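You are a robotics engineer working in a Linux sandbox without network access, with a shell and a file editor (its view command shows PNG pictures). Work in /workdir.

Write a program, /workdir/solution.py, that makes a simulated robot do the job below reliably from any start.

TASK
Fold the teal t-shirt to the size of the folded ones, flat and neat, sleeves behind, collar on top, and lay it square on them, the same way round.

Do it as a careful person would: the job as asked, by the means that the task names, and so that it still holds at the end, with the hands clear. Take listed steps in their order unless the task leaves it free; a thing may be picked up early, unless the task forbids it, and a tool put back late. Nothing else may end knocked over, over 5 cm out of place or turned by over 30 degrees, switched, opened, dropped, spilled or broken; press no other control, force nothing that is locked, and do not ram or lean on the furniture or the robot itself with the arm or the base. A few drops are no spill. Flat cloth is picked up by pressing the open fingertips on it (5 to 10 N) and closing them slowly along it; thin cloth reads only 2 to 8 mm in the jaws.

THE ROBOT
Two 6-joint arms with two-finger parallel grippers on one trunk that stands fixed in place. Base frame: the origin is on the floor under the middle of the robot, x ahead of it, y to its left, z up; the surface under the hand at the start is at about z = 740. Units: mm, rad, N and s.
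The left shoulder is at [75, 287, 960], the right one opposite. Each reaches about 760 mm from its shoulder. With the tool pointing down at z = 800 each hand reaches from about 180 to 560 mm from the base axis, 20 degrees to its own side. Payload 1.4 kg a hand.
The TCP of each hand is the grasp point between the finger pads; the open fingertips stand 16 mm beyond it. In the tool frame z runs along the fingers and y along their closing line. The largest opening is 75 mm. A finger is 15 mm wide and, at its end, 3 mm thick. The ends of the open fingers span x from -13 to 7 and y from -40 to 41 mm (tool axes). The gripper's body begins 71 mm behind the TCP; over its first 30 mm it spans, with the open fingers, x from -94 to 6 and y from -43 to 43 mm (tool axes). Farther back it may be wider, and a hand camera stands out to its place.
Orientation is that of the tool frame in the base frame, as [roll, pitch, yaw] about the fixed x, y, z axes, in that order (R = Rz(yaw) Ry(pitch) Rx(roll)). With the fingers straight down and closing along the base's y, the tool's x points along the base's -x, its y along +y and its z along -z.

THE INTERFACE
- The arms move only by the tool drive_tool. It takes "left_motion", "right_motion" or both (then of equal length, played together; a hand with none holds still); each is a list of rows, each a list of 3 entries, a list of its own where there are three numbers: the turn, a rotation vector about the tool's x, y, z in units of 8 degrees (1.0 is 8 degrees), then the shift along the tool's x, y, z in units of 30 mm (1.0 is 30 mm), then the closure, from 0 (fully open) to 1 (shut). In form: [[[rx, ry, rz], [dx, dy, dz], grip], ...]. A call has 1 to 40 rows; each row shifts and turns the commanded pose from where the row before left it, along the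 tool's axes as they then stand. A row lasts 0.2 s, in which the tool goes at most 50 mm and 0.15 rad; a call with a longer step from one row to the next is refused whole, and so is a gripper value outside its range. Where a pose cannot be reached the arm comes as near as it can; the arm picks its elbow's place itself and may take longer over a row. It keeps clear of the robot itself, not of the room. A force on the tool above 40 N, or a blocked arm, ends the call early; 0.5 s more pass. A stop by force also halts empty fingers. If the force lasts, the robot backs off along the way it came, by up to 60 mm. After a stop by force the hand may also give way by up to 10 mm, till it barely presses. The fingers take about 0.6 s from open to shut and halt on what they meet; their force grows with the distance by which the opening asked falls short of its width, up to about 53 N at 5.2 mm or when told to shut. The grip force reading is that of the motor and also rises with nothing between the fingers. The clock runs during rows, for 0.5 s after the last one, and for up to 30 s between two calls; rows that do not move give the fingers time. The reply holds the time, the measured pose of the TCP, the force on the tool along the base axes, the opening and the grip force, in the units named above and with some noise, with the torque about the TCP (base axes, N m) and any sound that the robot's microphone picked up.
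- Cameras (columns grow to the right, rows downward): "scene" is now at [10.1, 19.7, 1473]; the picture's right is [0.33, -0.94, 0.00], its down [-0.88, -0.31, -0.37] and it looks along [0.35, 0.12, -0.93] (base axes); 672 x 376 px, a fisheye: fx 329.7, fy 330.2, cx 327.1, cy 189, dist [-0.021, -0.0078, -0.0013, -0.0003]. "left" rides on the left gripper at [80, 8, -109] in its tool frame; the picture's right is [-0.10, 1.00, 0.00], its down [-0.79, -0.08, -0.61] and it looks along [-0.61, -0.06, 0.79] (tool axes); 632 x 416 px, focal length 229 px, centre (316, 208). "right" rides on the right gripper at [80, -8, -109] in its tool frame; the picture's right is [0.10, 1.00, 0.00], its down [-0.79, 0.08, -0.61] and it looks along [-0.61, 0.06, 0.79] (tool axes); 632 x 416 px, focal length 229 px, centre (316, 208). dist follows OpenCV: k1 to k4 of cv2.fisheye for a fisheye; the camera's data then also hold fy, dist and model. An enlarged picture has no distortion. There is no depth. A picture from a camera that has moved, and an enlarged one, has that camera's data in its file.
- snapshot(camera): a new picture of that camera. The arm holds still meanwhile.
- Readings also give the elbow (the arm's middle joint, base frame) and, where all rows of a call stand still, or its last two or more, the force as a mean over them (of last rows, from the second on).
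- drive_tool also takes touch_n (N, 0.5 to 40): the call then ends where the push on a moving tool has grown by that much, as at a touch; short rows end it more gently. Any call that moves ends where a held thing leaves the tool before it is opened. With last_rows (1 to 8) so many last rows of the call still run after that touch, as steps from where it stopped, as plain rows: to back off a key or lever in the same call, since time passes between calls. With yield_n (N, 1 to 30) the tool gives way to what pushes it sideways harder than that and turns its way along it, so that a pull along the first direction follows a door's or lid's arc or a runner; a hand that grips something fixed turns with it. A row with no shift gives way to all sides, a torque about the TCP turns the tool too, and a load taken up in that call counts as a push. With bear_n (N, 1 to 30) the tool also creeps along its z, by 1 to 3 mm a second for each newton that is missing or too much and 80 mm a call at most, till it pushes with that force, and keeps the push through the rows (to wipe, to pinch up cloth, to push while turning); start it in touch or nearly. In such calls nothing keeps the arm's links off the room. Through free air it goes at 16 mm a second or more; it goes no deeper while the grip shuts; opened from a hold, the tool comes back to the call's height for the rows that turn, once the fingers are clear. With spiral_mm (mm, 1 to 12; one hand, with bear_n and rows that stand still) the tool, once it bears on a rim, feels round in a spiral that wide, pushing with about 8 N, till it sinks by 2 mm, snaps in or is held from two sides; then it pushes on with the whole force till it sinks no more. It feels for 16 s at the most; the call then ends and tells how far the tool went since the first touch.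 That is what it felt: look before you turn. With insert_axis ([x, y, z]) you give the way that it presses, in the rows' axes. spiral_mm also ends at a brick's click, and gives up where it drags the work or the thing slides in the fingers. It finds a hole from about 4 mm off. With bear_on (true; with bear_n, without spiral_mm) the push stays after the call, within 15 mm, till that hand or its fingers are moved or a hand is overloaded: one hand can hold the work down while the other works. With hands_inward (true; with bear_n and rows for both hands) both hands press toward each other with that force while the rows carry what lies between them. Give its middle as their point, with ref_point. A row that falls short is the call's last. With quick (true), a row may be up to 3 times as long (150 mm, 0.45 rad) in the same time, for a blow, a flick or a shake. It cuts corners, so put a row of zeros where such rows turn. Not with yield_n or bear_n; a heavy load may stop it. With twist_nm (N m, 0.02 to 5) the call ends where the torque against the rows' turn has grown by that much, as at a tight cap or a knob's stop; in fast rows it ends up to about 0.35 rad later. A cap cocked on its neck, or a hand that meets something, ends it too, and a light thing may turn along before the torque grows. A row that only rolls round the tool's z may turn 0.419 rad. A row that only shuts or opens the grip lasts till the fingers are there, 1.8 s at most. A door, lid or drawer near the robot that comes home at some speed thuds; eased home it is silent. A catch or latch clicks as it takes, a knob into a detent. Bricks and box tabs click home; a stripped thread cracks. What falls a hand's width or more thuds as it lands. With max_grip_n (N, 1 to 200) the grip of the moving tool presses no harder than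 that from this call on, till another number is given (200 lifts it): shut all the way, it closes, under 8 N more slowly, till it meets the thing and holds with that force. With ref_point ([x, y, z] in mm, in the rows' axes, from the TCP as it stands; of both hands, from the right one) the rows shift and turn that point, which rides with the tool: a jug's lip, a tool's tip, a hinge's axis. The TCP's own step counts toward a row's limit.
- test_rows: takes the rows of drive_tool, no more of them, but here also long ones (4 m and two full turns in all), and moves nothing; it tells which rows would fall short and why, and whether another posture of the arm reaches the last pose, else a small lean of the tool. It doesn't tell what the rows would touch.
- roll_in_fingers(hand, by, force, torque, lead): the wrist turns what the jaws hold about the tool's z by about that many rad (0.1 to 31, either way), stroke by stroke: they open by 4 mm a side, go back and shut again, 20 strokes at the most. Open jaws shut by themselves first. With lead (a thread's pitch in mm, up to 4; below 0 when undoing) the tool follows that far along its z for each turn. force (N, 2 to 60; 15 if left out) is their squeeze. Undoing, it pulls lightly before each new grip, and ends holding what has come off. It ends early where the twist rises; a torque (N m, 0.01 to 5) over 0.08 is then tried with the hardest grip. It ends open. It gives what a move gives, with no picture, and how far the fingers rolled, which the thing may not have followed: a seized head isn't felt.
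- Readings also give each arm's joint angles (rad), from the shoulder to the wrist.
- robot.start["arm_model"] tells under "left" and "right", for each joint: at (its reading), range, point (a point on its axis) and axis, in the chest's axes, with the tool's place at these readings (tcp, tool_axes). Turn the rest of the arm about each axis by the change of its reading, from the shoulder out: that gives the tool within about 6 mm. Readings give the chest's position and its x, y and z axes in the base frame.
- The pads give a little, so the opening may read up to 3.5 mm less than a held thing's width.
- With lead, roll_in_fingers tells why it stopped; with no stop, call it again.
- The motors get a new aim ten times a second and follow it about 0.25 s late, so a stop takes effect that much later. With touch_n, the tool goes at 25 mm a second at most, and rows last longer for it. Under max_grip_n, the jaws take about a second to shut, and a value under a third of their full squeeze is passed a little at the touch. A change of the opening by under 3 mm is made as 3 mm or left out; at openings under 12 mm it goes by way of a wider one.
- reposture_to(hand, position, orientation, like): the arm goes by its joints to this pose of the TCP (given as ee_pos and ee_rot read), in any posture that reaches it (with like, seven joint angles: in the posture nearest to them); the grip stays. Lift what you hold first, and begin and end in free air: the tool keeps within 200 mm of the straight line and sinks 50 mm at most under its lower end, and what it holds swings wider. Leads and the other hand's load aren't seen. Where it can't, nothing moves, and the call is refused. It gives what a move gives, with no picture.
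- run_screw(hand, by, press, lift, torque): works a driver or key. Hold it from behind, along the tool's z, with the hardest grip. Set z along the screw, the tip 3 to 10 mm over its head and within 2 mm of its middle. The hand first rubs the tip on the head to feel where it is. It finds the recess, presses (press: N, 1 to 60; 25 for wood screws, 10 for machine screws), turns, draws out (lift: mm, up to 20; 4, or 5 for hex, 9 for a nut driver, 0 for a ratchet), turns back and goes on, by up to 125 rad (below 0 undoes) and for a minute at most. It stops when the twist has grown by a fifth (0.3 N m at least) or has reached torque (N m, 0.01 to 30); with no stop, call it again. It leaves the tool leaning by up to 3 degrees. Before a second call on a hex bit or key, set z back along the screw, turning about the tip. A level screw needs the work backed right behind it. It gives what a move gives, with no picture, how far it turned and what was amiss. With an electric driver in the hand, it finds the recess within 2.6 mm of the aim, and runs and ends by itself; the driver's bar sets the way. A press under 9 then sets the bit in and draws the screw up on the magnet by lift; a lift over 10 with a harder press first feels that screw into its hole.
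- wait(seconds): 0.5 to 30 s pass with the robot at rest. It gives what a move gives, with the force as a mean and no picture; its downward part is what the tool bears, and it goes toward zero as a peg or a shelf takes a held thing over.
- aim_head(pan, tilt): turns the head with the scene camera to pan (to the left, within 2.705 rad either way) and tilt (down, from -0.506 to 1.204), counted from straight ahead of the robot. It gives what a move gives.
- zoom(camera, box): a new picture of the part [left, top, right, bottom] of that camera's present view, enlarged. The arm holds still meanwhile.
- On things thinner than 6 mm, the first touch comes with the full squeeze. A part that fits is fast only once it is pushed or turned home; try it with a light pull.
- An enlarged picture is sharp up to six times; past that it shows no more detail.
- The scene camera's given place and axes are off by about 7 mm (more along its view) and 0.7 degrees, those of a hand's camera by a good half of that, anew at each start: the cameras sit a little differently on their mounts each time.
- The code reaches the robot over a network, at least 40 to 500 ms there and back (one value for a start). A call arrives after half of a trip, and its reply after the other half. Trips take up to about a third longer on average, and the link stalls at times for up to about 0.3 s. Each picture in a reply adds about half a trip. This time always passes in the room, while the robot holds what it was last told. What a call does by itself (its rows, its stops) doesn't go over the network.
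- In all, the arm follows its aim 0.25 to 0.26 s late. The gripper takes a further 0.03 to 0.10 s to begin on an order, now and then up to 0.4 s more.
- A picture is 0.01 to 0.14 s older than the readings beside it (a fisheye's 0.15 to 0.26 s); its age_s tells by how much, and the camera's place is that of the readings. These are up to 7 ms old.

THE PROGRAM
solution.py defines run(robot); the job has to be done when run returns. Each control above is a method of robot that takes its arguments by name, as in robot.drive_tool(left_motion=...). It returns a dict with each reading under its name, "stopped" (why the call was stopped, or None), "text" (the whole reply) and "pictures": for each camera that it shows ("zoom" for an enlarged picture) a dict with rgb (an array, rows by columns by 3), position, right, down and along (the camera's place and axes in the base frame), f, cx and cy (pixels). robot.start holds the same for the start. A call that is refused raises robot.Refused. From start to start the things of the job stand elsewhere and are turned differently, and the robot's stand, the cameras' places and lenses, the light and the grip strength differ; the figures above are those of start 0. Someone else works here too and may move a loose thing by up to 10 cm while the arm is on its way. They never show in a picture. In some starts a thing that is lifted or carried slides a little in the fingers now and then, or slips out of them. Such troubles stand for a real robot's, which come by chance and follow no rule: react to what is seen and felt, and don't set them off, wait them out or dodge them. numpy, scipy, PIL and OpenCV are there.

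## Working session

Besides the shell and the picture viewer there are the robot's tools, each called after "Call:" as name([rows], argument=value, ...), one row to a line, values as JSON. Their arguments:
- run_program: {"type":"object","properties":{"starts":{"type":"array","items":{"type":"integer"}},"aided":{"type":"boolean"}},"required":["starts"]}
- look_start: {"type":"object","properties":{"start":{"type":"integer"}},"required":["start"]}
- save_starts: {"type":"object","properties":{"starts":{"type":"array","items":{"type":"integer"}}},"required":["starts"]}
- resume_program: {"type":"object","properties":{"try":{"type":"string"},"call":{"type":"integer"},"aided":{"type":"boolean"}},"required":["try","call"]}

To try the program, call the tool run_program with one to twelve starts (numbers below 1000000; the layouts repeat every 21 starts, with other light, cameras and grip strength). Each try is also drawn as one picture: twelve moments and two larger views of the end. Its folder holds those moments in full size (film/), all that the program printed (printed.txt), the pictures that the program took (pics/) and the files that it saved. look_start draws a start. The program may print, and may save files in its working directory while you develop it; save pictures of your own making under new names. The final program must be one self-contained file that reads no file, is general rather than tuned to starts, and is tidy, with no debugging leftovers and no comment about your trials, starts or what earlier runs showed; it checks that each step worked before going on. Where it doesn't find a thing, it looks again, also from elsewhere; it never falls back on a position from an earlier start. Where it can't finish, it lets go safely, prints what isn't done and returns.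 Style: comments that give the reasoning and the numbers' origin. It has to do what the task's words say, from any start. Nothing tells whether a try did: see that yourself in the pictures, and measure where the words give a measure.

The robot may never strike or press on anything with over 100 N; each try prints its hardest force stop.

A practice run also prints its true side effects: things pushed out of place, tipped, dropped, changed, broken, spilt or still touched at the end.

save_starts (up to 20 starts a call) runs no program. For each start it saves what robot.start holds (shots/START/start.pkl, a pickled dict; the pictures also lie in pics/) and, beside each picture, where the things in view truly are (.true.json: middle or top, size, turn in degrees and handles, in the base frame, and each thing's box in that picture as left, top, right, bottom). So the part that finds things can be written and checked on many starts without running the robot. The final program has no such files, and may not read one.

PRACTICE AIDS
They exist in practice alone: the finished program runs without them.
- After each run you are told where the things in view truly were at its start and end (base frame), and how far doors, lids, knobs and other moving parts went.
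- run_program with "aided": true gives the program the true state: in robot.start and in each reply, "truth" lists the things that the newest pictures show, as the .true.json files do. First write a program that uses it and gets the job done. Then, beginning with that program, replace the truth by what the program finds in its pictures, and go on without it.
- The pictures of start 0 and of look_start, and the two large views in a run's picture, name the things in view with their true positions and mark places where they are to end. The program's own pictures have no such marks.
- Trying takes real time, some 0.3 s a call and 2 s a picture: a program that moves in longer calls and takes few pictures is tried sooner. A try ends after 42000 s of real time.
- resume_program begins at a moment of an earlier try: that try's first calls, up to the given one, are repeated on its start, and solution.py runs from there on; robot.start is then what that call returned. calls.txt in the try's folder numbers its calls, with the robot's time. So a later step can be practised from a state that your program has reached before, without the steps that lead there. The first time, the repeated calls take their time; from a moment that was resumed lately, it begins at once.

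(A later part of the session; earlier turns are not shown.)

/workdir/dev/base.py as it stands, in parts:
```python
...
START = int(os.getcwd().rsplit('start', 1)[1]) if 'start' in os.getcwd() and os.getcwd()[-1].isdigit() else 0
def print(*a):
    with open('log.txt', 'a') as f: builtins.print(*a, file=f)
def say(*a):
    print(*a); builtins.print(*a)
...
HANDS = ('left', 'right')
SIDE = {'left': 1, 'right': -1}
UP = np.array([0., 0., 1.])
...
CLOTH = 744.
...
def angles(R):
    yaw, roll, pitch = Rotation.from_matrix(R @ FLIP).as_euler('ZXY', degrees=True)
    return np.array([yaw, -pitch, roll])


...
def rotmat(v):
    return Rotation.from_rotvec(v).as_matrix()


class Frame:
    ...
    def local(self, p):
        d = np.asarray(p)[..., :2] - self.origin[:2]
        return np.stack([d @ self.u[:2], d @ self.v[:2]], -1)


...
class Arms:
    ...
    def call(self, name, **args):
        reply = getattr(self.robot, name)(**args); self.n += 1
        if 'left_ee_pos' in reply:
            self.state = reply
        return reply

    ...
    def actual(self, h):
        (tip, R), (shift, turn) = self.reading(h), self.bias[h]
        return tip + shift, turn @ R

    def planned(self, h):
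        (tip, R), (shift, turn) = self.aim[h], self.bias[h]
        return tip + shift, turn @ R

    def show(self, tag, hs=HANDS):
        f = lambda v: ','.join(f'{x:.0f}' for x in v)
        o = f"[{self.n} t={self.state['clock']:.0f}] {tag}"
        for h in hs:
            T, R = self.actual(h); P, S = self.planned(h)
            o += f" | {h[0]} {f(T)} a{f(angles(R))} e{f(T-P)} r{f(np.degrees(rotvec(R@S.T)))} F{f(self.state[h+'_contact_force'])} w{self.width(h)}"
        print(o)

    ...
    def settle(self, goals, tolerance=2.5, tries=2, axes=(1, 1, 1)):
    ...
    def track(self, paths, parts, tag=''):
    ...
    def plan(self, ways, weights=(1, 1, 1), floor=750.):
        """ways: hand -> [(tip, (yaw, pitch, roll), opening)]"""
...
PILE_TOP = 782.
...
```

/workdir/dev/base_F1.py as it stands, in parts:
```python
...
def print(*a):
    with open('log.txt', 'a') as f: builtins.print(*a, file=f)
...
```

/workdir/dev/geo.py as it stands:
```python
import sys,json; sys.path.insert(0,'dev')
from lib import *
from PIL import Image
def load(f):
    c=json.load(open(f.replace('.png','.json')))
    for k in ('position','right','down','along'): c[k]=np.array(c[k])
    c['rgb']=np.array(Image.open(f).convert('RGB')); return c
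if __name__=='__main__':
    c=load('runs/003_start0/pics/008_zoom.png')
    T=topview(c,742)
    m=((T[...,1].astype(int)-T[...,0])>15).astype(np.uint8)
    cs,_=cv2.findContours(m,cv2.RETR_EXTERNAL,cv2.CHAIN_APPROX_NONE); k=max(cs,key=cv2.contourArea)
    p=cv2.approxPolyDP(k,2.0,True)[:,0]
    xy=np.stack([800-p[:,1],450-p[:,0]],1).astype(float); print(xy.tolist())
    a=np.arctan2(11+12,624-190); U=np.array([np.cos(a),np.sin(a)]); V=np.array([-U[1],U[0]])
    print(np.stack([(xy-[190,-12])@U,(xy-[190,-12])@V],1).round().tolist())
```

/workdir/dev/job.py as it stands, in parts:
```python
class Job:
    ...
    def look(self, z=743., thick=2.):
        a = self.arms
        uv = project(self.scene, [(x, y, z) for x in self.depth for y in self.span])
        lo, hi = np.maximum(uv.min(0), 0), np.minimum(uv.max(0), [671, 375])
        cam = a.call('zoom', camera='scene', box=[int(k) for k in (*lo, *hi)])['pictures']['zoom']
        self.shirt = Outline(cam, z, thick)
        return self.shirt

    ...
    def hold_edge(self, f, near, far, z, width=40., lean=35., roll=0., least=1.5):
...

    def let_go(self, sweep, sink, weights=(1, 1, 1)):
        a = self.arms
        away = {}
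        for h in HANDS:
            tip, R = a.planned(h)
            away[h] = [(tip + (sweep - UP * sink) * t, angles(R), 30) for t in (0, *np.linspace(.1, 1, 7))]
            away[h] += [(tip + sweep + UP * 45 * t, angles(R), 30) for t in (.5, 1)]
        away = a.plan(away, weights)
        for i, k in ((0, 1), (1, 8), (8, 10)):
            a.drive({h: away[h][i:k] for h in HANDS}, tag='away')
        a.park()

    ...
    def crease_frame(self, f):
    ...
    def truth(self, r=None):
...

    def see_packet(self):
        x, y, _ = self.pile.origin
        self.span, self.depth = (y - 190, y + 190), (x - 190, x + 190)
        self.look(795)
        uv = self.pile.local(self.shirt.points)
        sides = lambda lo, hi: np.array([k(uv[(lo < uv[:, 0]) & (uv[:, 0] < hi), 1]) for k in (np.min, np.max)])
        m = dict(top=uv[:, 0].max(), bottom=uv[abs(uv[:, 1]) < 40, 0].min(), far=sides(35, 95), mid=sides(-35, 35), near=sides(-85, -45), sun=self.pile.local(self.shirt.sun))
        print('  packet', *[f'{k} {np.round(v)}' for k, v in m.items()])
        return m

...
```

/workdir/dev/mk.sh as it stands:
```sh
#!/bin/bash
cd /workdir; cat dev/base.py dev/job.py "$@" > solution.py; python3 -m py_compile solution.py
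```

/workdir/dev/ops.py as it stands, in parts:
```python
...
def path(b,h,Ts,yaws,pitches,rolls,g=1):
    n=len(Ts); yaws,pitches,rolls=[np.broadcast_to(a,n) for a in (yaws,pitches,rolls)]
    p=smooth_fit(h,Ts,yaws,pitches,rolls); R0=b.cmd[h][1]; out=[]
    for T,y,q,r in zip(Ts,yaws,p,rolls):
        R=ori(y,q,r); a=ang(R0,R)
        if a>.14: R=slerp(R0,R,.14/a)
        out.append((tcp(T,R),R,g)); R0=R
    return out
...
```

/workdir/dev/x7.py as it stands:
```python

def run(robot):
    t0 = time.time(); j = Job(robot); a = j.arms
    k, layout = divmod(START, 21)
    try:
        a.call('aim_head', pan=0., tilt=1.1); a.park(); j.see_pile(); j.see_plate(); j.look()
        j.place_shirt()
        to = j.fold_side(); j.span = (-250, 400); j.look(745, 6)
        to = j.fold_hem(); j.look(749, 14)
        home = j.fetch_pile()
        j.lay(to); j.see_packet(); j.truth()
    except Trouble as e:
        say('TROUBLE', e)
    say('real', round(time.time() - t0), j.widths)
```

View /workdir/pics/sheet.png

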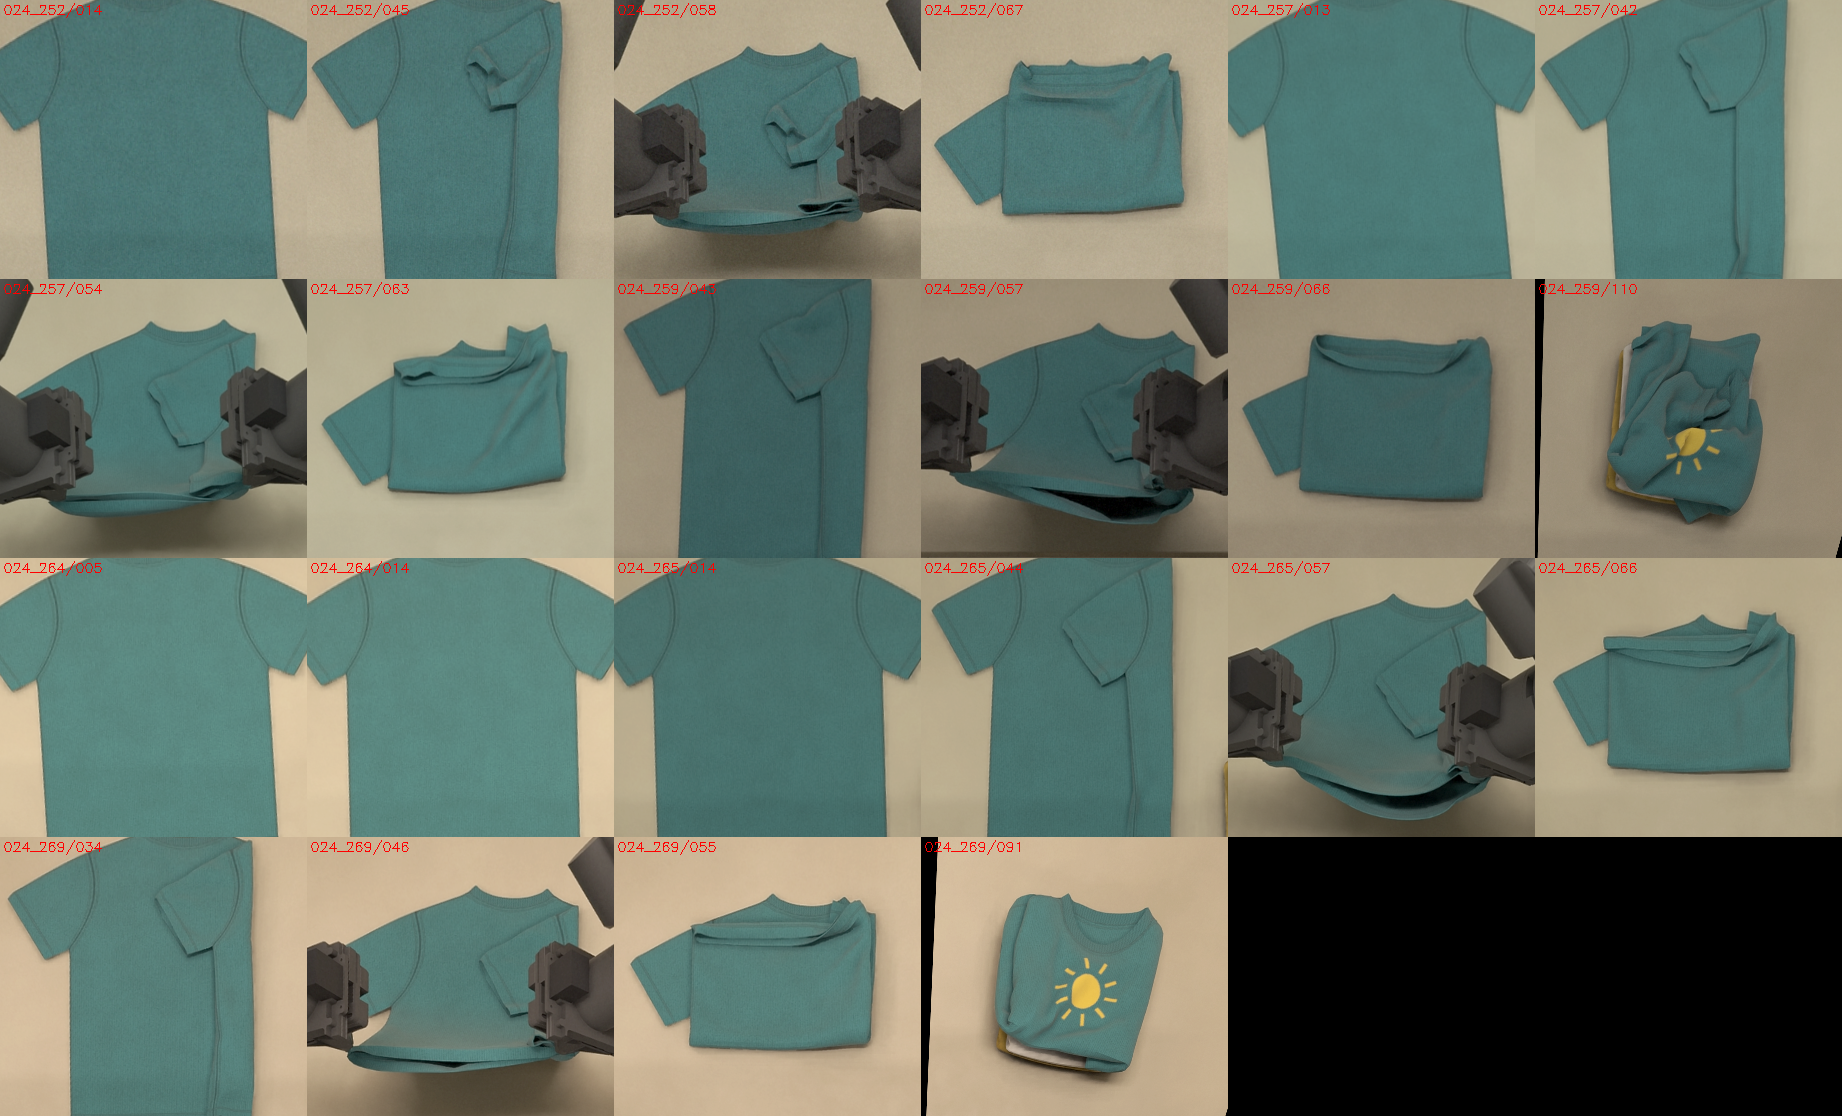

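```bash
cd /workdir; python3 - <<'EOF'
from PIL import Image
import glob
fs=sorted(glob.glob('runs/024_start269/pics/*'))
sc=[f for f in fs if f.endswith('scene.png')][-5:-1]
z=[f for f in fs if f.endswith('zoom.png')][-1]
W=Image.new('RGB',(1700,900))
for i,f in enumerate(sc): W.paste(Image.open(f).crop((330,80,600,323)).resize((500,450),Image.LANCZOS),(500*(i%2),450*(i//2)))
im=Image.open(z); print(im.size); W.paste(im.resize((int(im.width*900/im.height),900)).crop((150,0,850,900)),(1000,0))
W.point(lambda v:255*(v/255)**.75).save('pics/sheet.png')
EOF
```

```text
(672, 672)
```

View /workdir/pics/sheet.png

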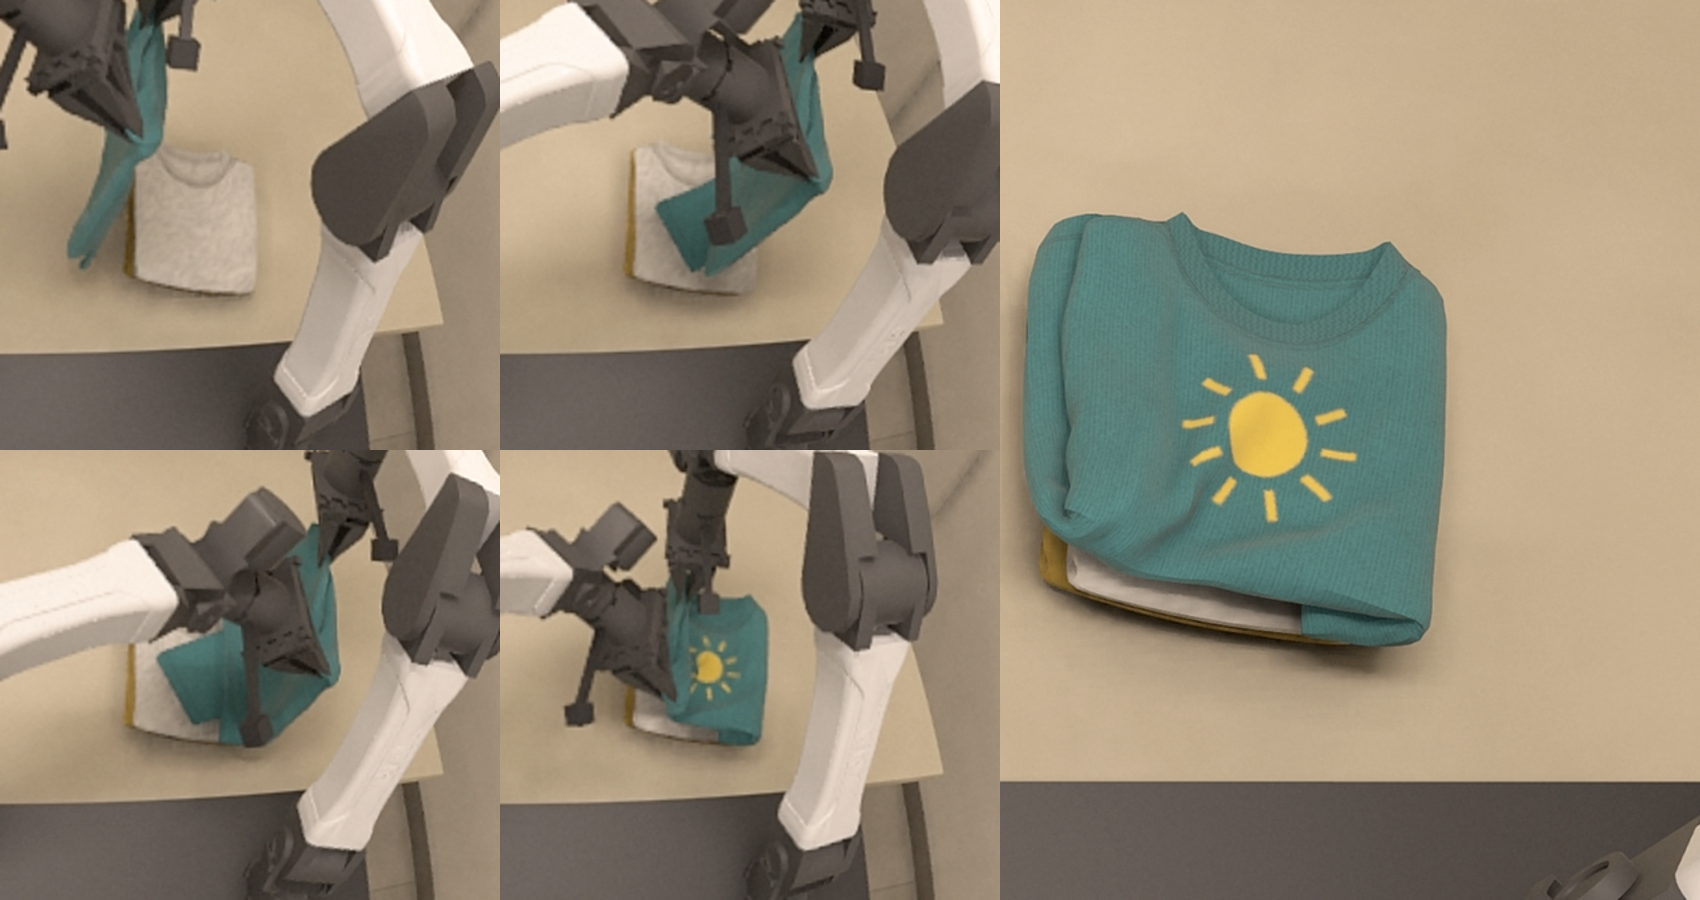

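```bash
cd /workdir
tail -n 32 runs/024_start269/log.txt | grep -v TRUE | cut -c1-200; sed -n 56,62p runs/024_start269/calls.txt; grep "pile" runs/024_start269/log.txt | tail -1
```

```text
  collar [ 7.5 -1.6 -1.6] n 186 fit [0.3 0.6]
[38 t=103] over | l 499,185,781 a-91,22,-0 e-13,2,-14 r0,3,1 F-0,1,-2 w1.6 | r 495,-40,783 a88,22,0 e-8,-10,-12 r-2,2,-1 F-3,-1,1 w4.8
  pile [ 359.8 -271.1    0. ] -8.9 [211.2 172.9]
  shift [0. 0. 0.] 4
  piece [323.6 -52.    0. ] -3.3 len 219.0 span 348.0 edge [-0.6  0.6  0.1 -0.5 -0.2 -0.3  0.7]
   reg d[-5.3 -4.2  0.4] r[-0.2 -2.  -3.4] miss 0.19 n224 sd[2.2 3.3 3.9][1.1 1.1 0.8] sun[]
   landed left [-1.8  0.5 -2.4] [-2.9 -0.7  5.1] [-3.3 -0.   5. ]
[50 t=131] PINCH | l 345,-42,749 a-3,-2,5 e0,0,0 r0,0,0 F1,0,10 w7.0
   crept [-3.   1.4  1.9]
   reg d[-8.6  8.8  1.2] r[0.6 0.7 2.3] miss 0.34 n79 sd[5.5 2.2 4.4][2.6 2.5 1. ] sun[]
   landed right [-0.5  1.3 -1.2] [-2.8 -0.2  5.6] [-3.3 -0.   5. ]
[58 t=150] PINCH | r 483,-42,749 a-3,0,8 e0,0,0 r0,0,0 F-1,1,9 w6.8
   crept [2.7 7.9 1.4]
  clear True
   track up [-1.5  2.5 -2. ] [-4.1  6.  -7.4]
[60 t=155] up | l 296,-127,1065 a-12,-5,-50 e2,-2,-5 r-2,-3,0 F-3,2,-2 w6.2 | r 428,-145,1060 a-10,16,9 e-4,6,-7 r-2,1,0 F-2,1,-1 w6.2
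   track across [-2.1  3.7 -2.1] [-5.6  1.7  2.3]
   track across [1.3 0.1 0.1] [-1.6  3.8  3.7]
[63 t=159] across | l 272,-303,1047 a-6,-0,-58 e1,2,-5 r-1,-2,0 F-1,4,-2 w6.2 | r 404,-320,1051 a-10,12,0 e-9,9,1 r-1,1,-1 F-2,1,1 w6.2
   track down [ 2.9 -1.5  1.7] [-3.2 -1.2  5.2]
[65 t=161] down | l 265,-359,962 a-5,1,-59 e4,0,-2 r-1,-2,0 F-1,5,-1 w6.2 | r 393,-379,965 a-10,-1,-2 e-10,6,6 r-1,2,-1 F-1,1,1 w6.2
   track arc [ 3.9 -3.7 -8.6] [ 0.6 -3.7 -2.6]
   track arc [ 2.3 -2.   4.4] [-0.5 -2.5 -0.3]
[69 t=167] laid | l 286,-214,839 a-10,-9,-48 e9,-7,-5 r-1,-3,2 F-3,3,1 w6.2 | r 418,-235,836 a-9,-0,-1 e-7,-3,-3 r-2,1,1 F2,0,-0 w6.2
  packet top 111.0 bottom -116.0 far [-100.  114.] mid [-98. 113.] near [-89. 109.] sun [[-14.  -8.]]
real 1381 [2.6, 3.4, 1.6, 4.8, 7.0, 6.8]
56 140.4 s drive_tool
57 142.2 s drive_tool
58 150.4 s drive_tool
59 150.7 s test_rows
60 155.1 s drive_tool
61 155.1 s snapshot
62 157.1 s drive_tool
  pile [ 359.8 -271.1    0. ] -8.9 [211.2 172.9]
```

```bash
cd /workdir; python3 - <<'EOF'
s=open('dev/job.py').read()
def rep(s,a,b,new):
    i=s.index('    def '+a); k=s.index('    def '+b)
    return s[:i]+new+s[k:]
s=rep(s,'lay(','peek','''    def hold_crease(self, f, width=45., roll=5., lean=48.):
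        f, length, span = self.crease_frame(f)
        p = f.local(self.shirt.points)
        near, far = ((u, p[abs(p[:, 0] - u) < 8, 1].min() + width / 2 - 12) for u in (26, length - 62))
        uv = self.hold_edge(f, near, far, CLOTH + 5, width, lean, roll)
        return {h: uv[h][0] - (length - 8) / 2 - SIDE[h] * 2 for h in HANDS}

    def lay(self, us, lean=48., drag=(-45., 265.), turn=(-100., 178.), end=(47., 58.), ahead=14., sweep=50., sink=12., hook=0., pause=True, opening=30):
        a, pile = self.arms, self.pile
        want = {'left': np.array([pile.angle, -10, -lean]), 'right': np.array([pile.angle, 0, hook])}
        at = lambda h, v, z, du=ahead: (pile.at(us[h] + du, v, PILE_TOP + z), want[h], 0)
        up = {}
        for h in HANDS:
            p0, R = a.planned(h)
            p1 = at(h, 130, drag[1] + 20)[0]
            up[h] = [(p0 + (p1 - p0) * [t ** 1.5, t ** 1.5, t], angles(R) + (want[h] - angles(R)) * min(1, 3 * t), 0) for t in np.linspace(0, 1, 20)[1:]]
        across = a.plan({h: [at(h, *((130, drag[1] + 20) + np.subtract(drag, (130, drag[1] + 20)) * t)) for t in np.linspace(0, 1, 16)[1:]] for h in HANDS})
        down = a.plan({h: [at(h, *(drag + np.subtract(turn, drag) * t), ahead * (1 - t / 2)) for t in np.linspace(0, 1, 8)[1:]] for h in HANDS})
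        arc = a.plan({h: [at(h, turn[0] + (end[0] - turn[0]) * np.sin(t), end[1] + (turn[1] - end[1]) * (np.cos(t) - .1 * np.sin(2 * t)), ahead / 2 * np.cos(t)) for t in np.linspace(0, np.pi / 2, 18)[1:]] for h in HANDS})
        up = a.plan(up)
        a.track(up, 1, 'up'); a.show('up')
        a.track(across, 2, 'across'); a.show('across')
        a.track(down, 1, 'down'); a.show('down'); self.see_packet(783)
        a.track(arc, 2, 'arc'); a.settle({h: arc[h][-1][:2] for h in HANDS}, tries=1); a.show('laid'); self.see_packet()
        self.let_go(sweep * pile.v, sink, pause=pause, opening=opening)

''')
s=s.replace("def let_go(self, sweep, sink, weights=(1, 1, 1)):","def let_go(self, sweep, sink, weights=(1, 1, 1), pause=True, opening=30):")
s=s.replace("angles(R), 30) for t in","angles(R), opening) for t in")
s=s.replace("for i, k in ((0, 1), (1, 8), (8, 10)):","for i, k in ((0, 1), (1, 8), (8, 10)) if pause else ((1, 8), (8, 10)):")
s=s.replace("def see_packet(self):","def see_packet(self, z=795):").replace("        self.look(795)\n","        self.look(z)\n")
s=s.replace("sides = lambda lo, hi: np.array([k(uv[(lo < uv[:, 0]) & (uv[:, 0] < hi), 1]) for k in (np.min, np.max)])","sides = lambda lo, hi: np.array([k(uv[(lo < uv[:, 0]) & (uv[:, 0] < hi), 1], initial=0) for k in (np.min, np.max)])").replace("bottom=uv[abs(uv[:, 1]) < 40, 0].min()","bottom=uv[abs(uv[:, 1]) < 40, 0].min(initial=0)")
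open('dev/job.py','w').write(s)
s=open('dev/base.py').read()
s=s.replace("def print(*a):","TRY = int(os.path.basename(os.getcwd())[:3]) if os.path.basename(os.getcwd())[:3].isdigit() else 0\ndef print(*a):",1)
open('dev/base.py','w').write(s)
open('dev/x8.py','w').write('''

def run(robot):
    t0 = time.time(); j = Job(robot); a = j.arms
    a.opening = {h: 0. for h in HANDS}
    a.bias = {'left': (np.array([-5.3, -4.2, 0]), rotmat(np.radians([-.2, -2, -3.4]))), 'right': (np.array([-8.6, 8.8, 0]), rotmat(np.radians([.6, .7, 2.3])))}
    a.bias['right'] = (a.bias['right'][0] + UP * (749 - a.actual('right')[0][2]), a.bias['right'][1])
    a.show('start')
    j.scene = a.call('snapshot', camera='scene')['pictures']['scene']; j.pile = Frame((359.8, -271.1), -8.9); j.white = Frame((372, -275), -9)
    V = [dict(end=(25, 48), sweep=70), dict(end=(25, 40), sweep=70, sink=8), dict(end=(5, 60), sweep=90, sink=25), dict(end=(25, 45), sweep=70, pause=False, hook=20)][(TRY - 25) % 4]
    say(V)
    try:
        j.lay({'left': -83, 'right': 55}, **V); j.see_packet(); j.truth()
    except Trouble as e:
        say('TROUBLE', e)
    say('real', round(time.time() - t0), j.widths)
''')
EOF
sh dev/mk.sh dev/x8.py
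```

```text
(no output)
```

Call:
resume_program(try="024_start269", call=58, aided=true)

```text
start 269: the program ran to its end; ended at 176 s after 16 calls; force stops 0; side effects: none; picture: runs/025_start269/film.png
truly, at the start (base frame, mm): teal t-shirt middle [471.0, 100.0, 742.0], its own corners (two of the hem, then the upper outer ends) [[249.0, -78.0, 742.0], [231.0, 254.0, 742.0], [573.0, 358.0, 743.0], [599.0, -146.0, 743.0]], the middle of its top edge [674.0, 111.0, 742.0], 100% lying open; folded white t-shirt middle [372.0, -275.0, 771.0], turned -99.0 degrees; folded yellow t-shirt middle [382.0, -278.0, 750.0], turned -101.0 degrees
truly, at the end (base frame, mm): teal t-shirt middle [365.0, -282.0, 794.0], its own corners (two of the hem, then the upper outer ends) [[479.0, -253.0, 798.0], [472.0, -331.0, 783.0], [394.0, -222.0, 783.0], [387.0, -322.0, 799.0]], the middle of its top edge [468.0, -316.0, 795.0], 28% lying open; folded white t-shirt middle [372.0, -275.0, 771.0], turned -99.0 degrees; folded yellow t-shirt middle [382.0, -278.0, 750.0], turned -101.0 degrees
{'end': (25, 48), 'sweep': 70}
real 230 []
```

```bash
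cd /workdir; ls runs | tail -3; grep -v TRUE runs/025_start269/log.txt | cut -c1-200 | tail -12
```

```text
024_start265
024_start269
025_start269
   track across [-2.1  1.7 -0.9] [-6.2  1.4  2. ]
   track across [ 0.7  1.7 -0.8] [-3.9  3.5  1.8]
[4 t=160] across | l 285,-303,1046 a-4,-1,-59 e-1,3,-3 r0,-1,0 F2,1,-0 w6.2 | r 417,-323,1049 a-9,13,0 e-11,9,-1 r-1,2,-0 F-1,0,-2 w6.2
   track down [2.4 0.5 1.5] [-4.   0.5  7.8]
[5 t=162] down | l 272,-358,961 a-3,0,-59 e2,3,-1 r-0,-2,0 F2,-0,1 w6.2 | r 402,-379,968 a-10,-2,-1 e-13,7,7 r-1,2,-1 F-1,1,0 w6.2
  packet top 297.0 bottom 0.0 far [-221.    0.] mid [-220.    0.] near [-146.    0.] sun []
   track arc [ 4.  -5.5 -1.1] [ 1.4 -3.9 -2.4]
   track arc [ 0.8  0.8 -0.1] [-2.2 -2.1  0.2]
[9 t=167] laid | l 282,-235,828 a-10,-9,-48 e6,-3,-4 r-0,-2,1 F-3,3,1 w6.2 | r 417,-257,826 a-9,-1,-1 e-11,-3,-1 r-2,2,1 F3,1,-0 w6.2
  packet top 124.0 bottom -101.0 far [-104.   44.] mid [-105.   28.] near [-97.  32.] sun [[-12. -33.]]
  packet top 117.0 bottom -101.0 far [-104.   98.] mid [-104.   92.] near [-97.  86.] sun [[-11. -31.]]
real 230 []
```

Call:
resume_program(try="024_start269", call=58, aided=true)

```text
start 269: the program ran to its end; ended at 181 s after 16 calls; force stops 0; side effects: none; picture: runs/026_start269/film.png
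truly, at the start (base frame, mm): teal t-shirt middle [471.0, 100.0, 742.0], its own corners (two of the hem, then the upper outer ends) [[249.0, -78.0, 742.0], [231.0, 254.0, 742.0], [573.0, 358.0, 743.0], [599.0, -146.0, 743.0]], the middle of its top edge [674.0, 111.0, 742.0], 100% lying open; folded white t-shirt middle [372.0, -275.0, 771.0], turned -99.0 degrees; folded yellow t-shirt middle [382.0, -278.0, 750.0], turned -101.0 degrees
truly, at the end (base frame, mm): teal t-shirt middle [366.0, -281.0, 793.0], its own corners (two of the hem, then the upper outer ends) [[480.0, -255.0, 795.0], [467.0, -333.0, 783.0], [395.0, -224.0, 783.0], [387.0, -321.0, 797.0]], the middle of its top edge [466.0, -320.0, 792.0], 28% lying open; folded white t-shirt middle [372.0, -275.0, 771.0], turned -99.0 degrees; folded yellow t-shirt middle [382.0, -278.0, 750.0], turned -101.0 degrees
{'end': (25, 40), 'sweep': 70, 'sink': 8}
real 295 []
```

Call:
resume_program(try="024_start269", call=58, aided=true)

```text
start 269: the program ran to its end; ended at 181 s after 16 calls; force stops 0; side effects: none; picture: runs/027_start269/film.png
truly, at the start (base frame, mm): teal t-shirt middle [471.0, 100.0, 742.0], its own corners (two of the hem, then the upper outer ends) [[249.0, -78.0, 742.0], [231.0, 254.0, 742.0], [573.0, 358.0, 743.0], [599.0, -146.0, 743.0]], the middle of its top edge [674.0, 111.0, 742.0], 100% lying open; folded white t-shirt middle [372.0, -275.0, 771.0], turned -99.0 degrees; folded yellow t-shirt middle [382.0, -278.0, 750.0], turned -101.0 degrees
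truly, at the end (base frame, mm): teal t-shirt middle [365.0, -287.0, 795.0], its own corners (two of the hem, then the upper outer ends) [[482.0, -260.0, 806.0], [468.0, -331.0, 783.0], [395.0, -222.0, 783.0], [383.0, -327.0, 797.0]], the middle of its top edge [465.0, -328.0, 799.0], 27% lying open; folded white t-shirt middle [372.0, -275.0, 771.0], turned -99.0 degrees; folded yellow t-shirt middle [382.0, -278.0, 750.0], turned -101.0 degrees
{'end': (5, 60), 'sweep': 90, 'sink': 25}
real 264 []
```

Call:
resume_program(try="024_start269", call=58, aided=true)

```text
start 269: the program ran to its end; ended at 175 s after 15 calls; force stops 0; side effects: none; picture: runs/028_start269/film.png
truly, at the start (base frame, mm): teal t-shirt middle [471.0, 100.0, 742.0], its own corners (two of the hem, then the upper outer ends) [[249.0, -78.0, 742.0], [231.0, 254.0, 742.0], [573.0, 358.0, 743.0], [599.0, -146.0, 743.0]], the middle of its top edge [674.0, 111.0, 742.0], 100% lying open; folded white t-shirt middle [372.0, -275.0, 771.0], turned -99.0 degrees; folded yellow t-shirt middle [382.0, -278.0, 750.0], turned -101.0 degrees
truly, at the end (base frame, mm): teal t-shirt middle [364.0, -276.0, 793.0], its own corners (two of the hem, then the upper outer ends) [[479.0, -239.0, 800.0], [472.0, -330.0, 783.0], [386.0, -217.0, 783.0], [387.0, -317.0, 799.0]], the middle of its top edge [464.0, -314.0, 790.0], 29% lying open; folded white t-shirt middle [372.0, -275.0, 771.0], turned -99.0 degrees; folded yellow t-shirt middle [382.0, -278.0, 750.0], turned -101.0 degrees
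{'end': (25, 45), 'sweep': 70, 'pause': False, 'hook': 20}
real 227 []
```

```bash
cd /workdir && ls runs | tail -30 && python3 dev/ends.py '02[5-8]' 4 1.4 '[-1]' 795 '(150,150)'
```

```text
021_start116
021_start73
021_start75
021_start8
022_start115
022_start126
022_start139
022_start26
022_start29
022_start39
022_start45
022_start48
022_start56
022_start57
022_start64
022_start70
023_start252
023_start257
023_start264
023_start269
024_start252
024_start257
024_start259
024_start264
024_start265
024_start269
025_start269
026_start269
027_start269
028_start269
(419, 1676, 3)
```

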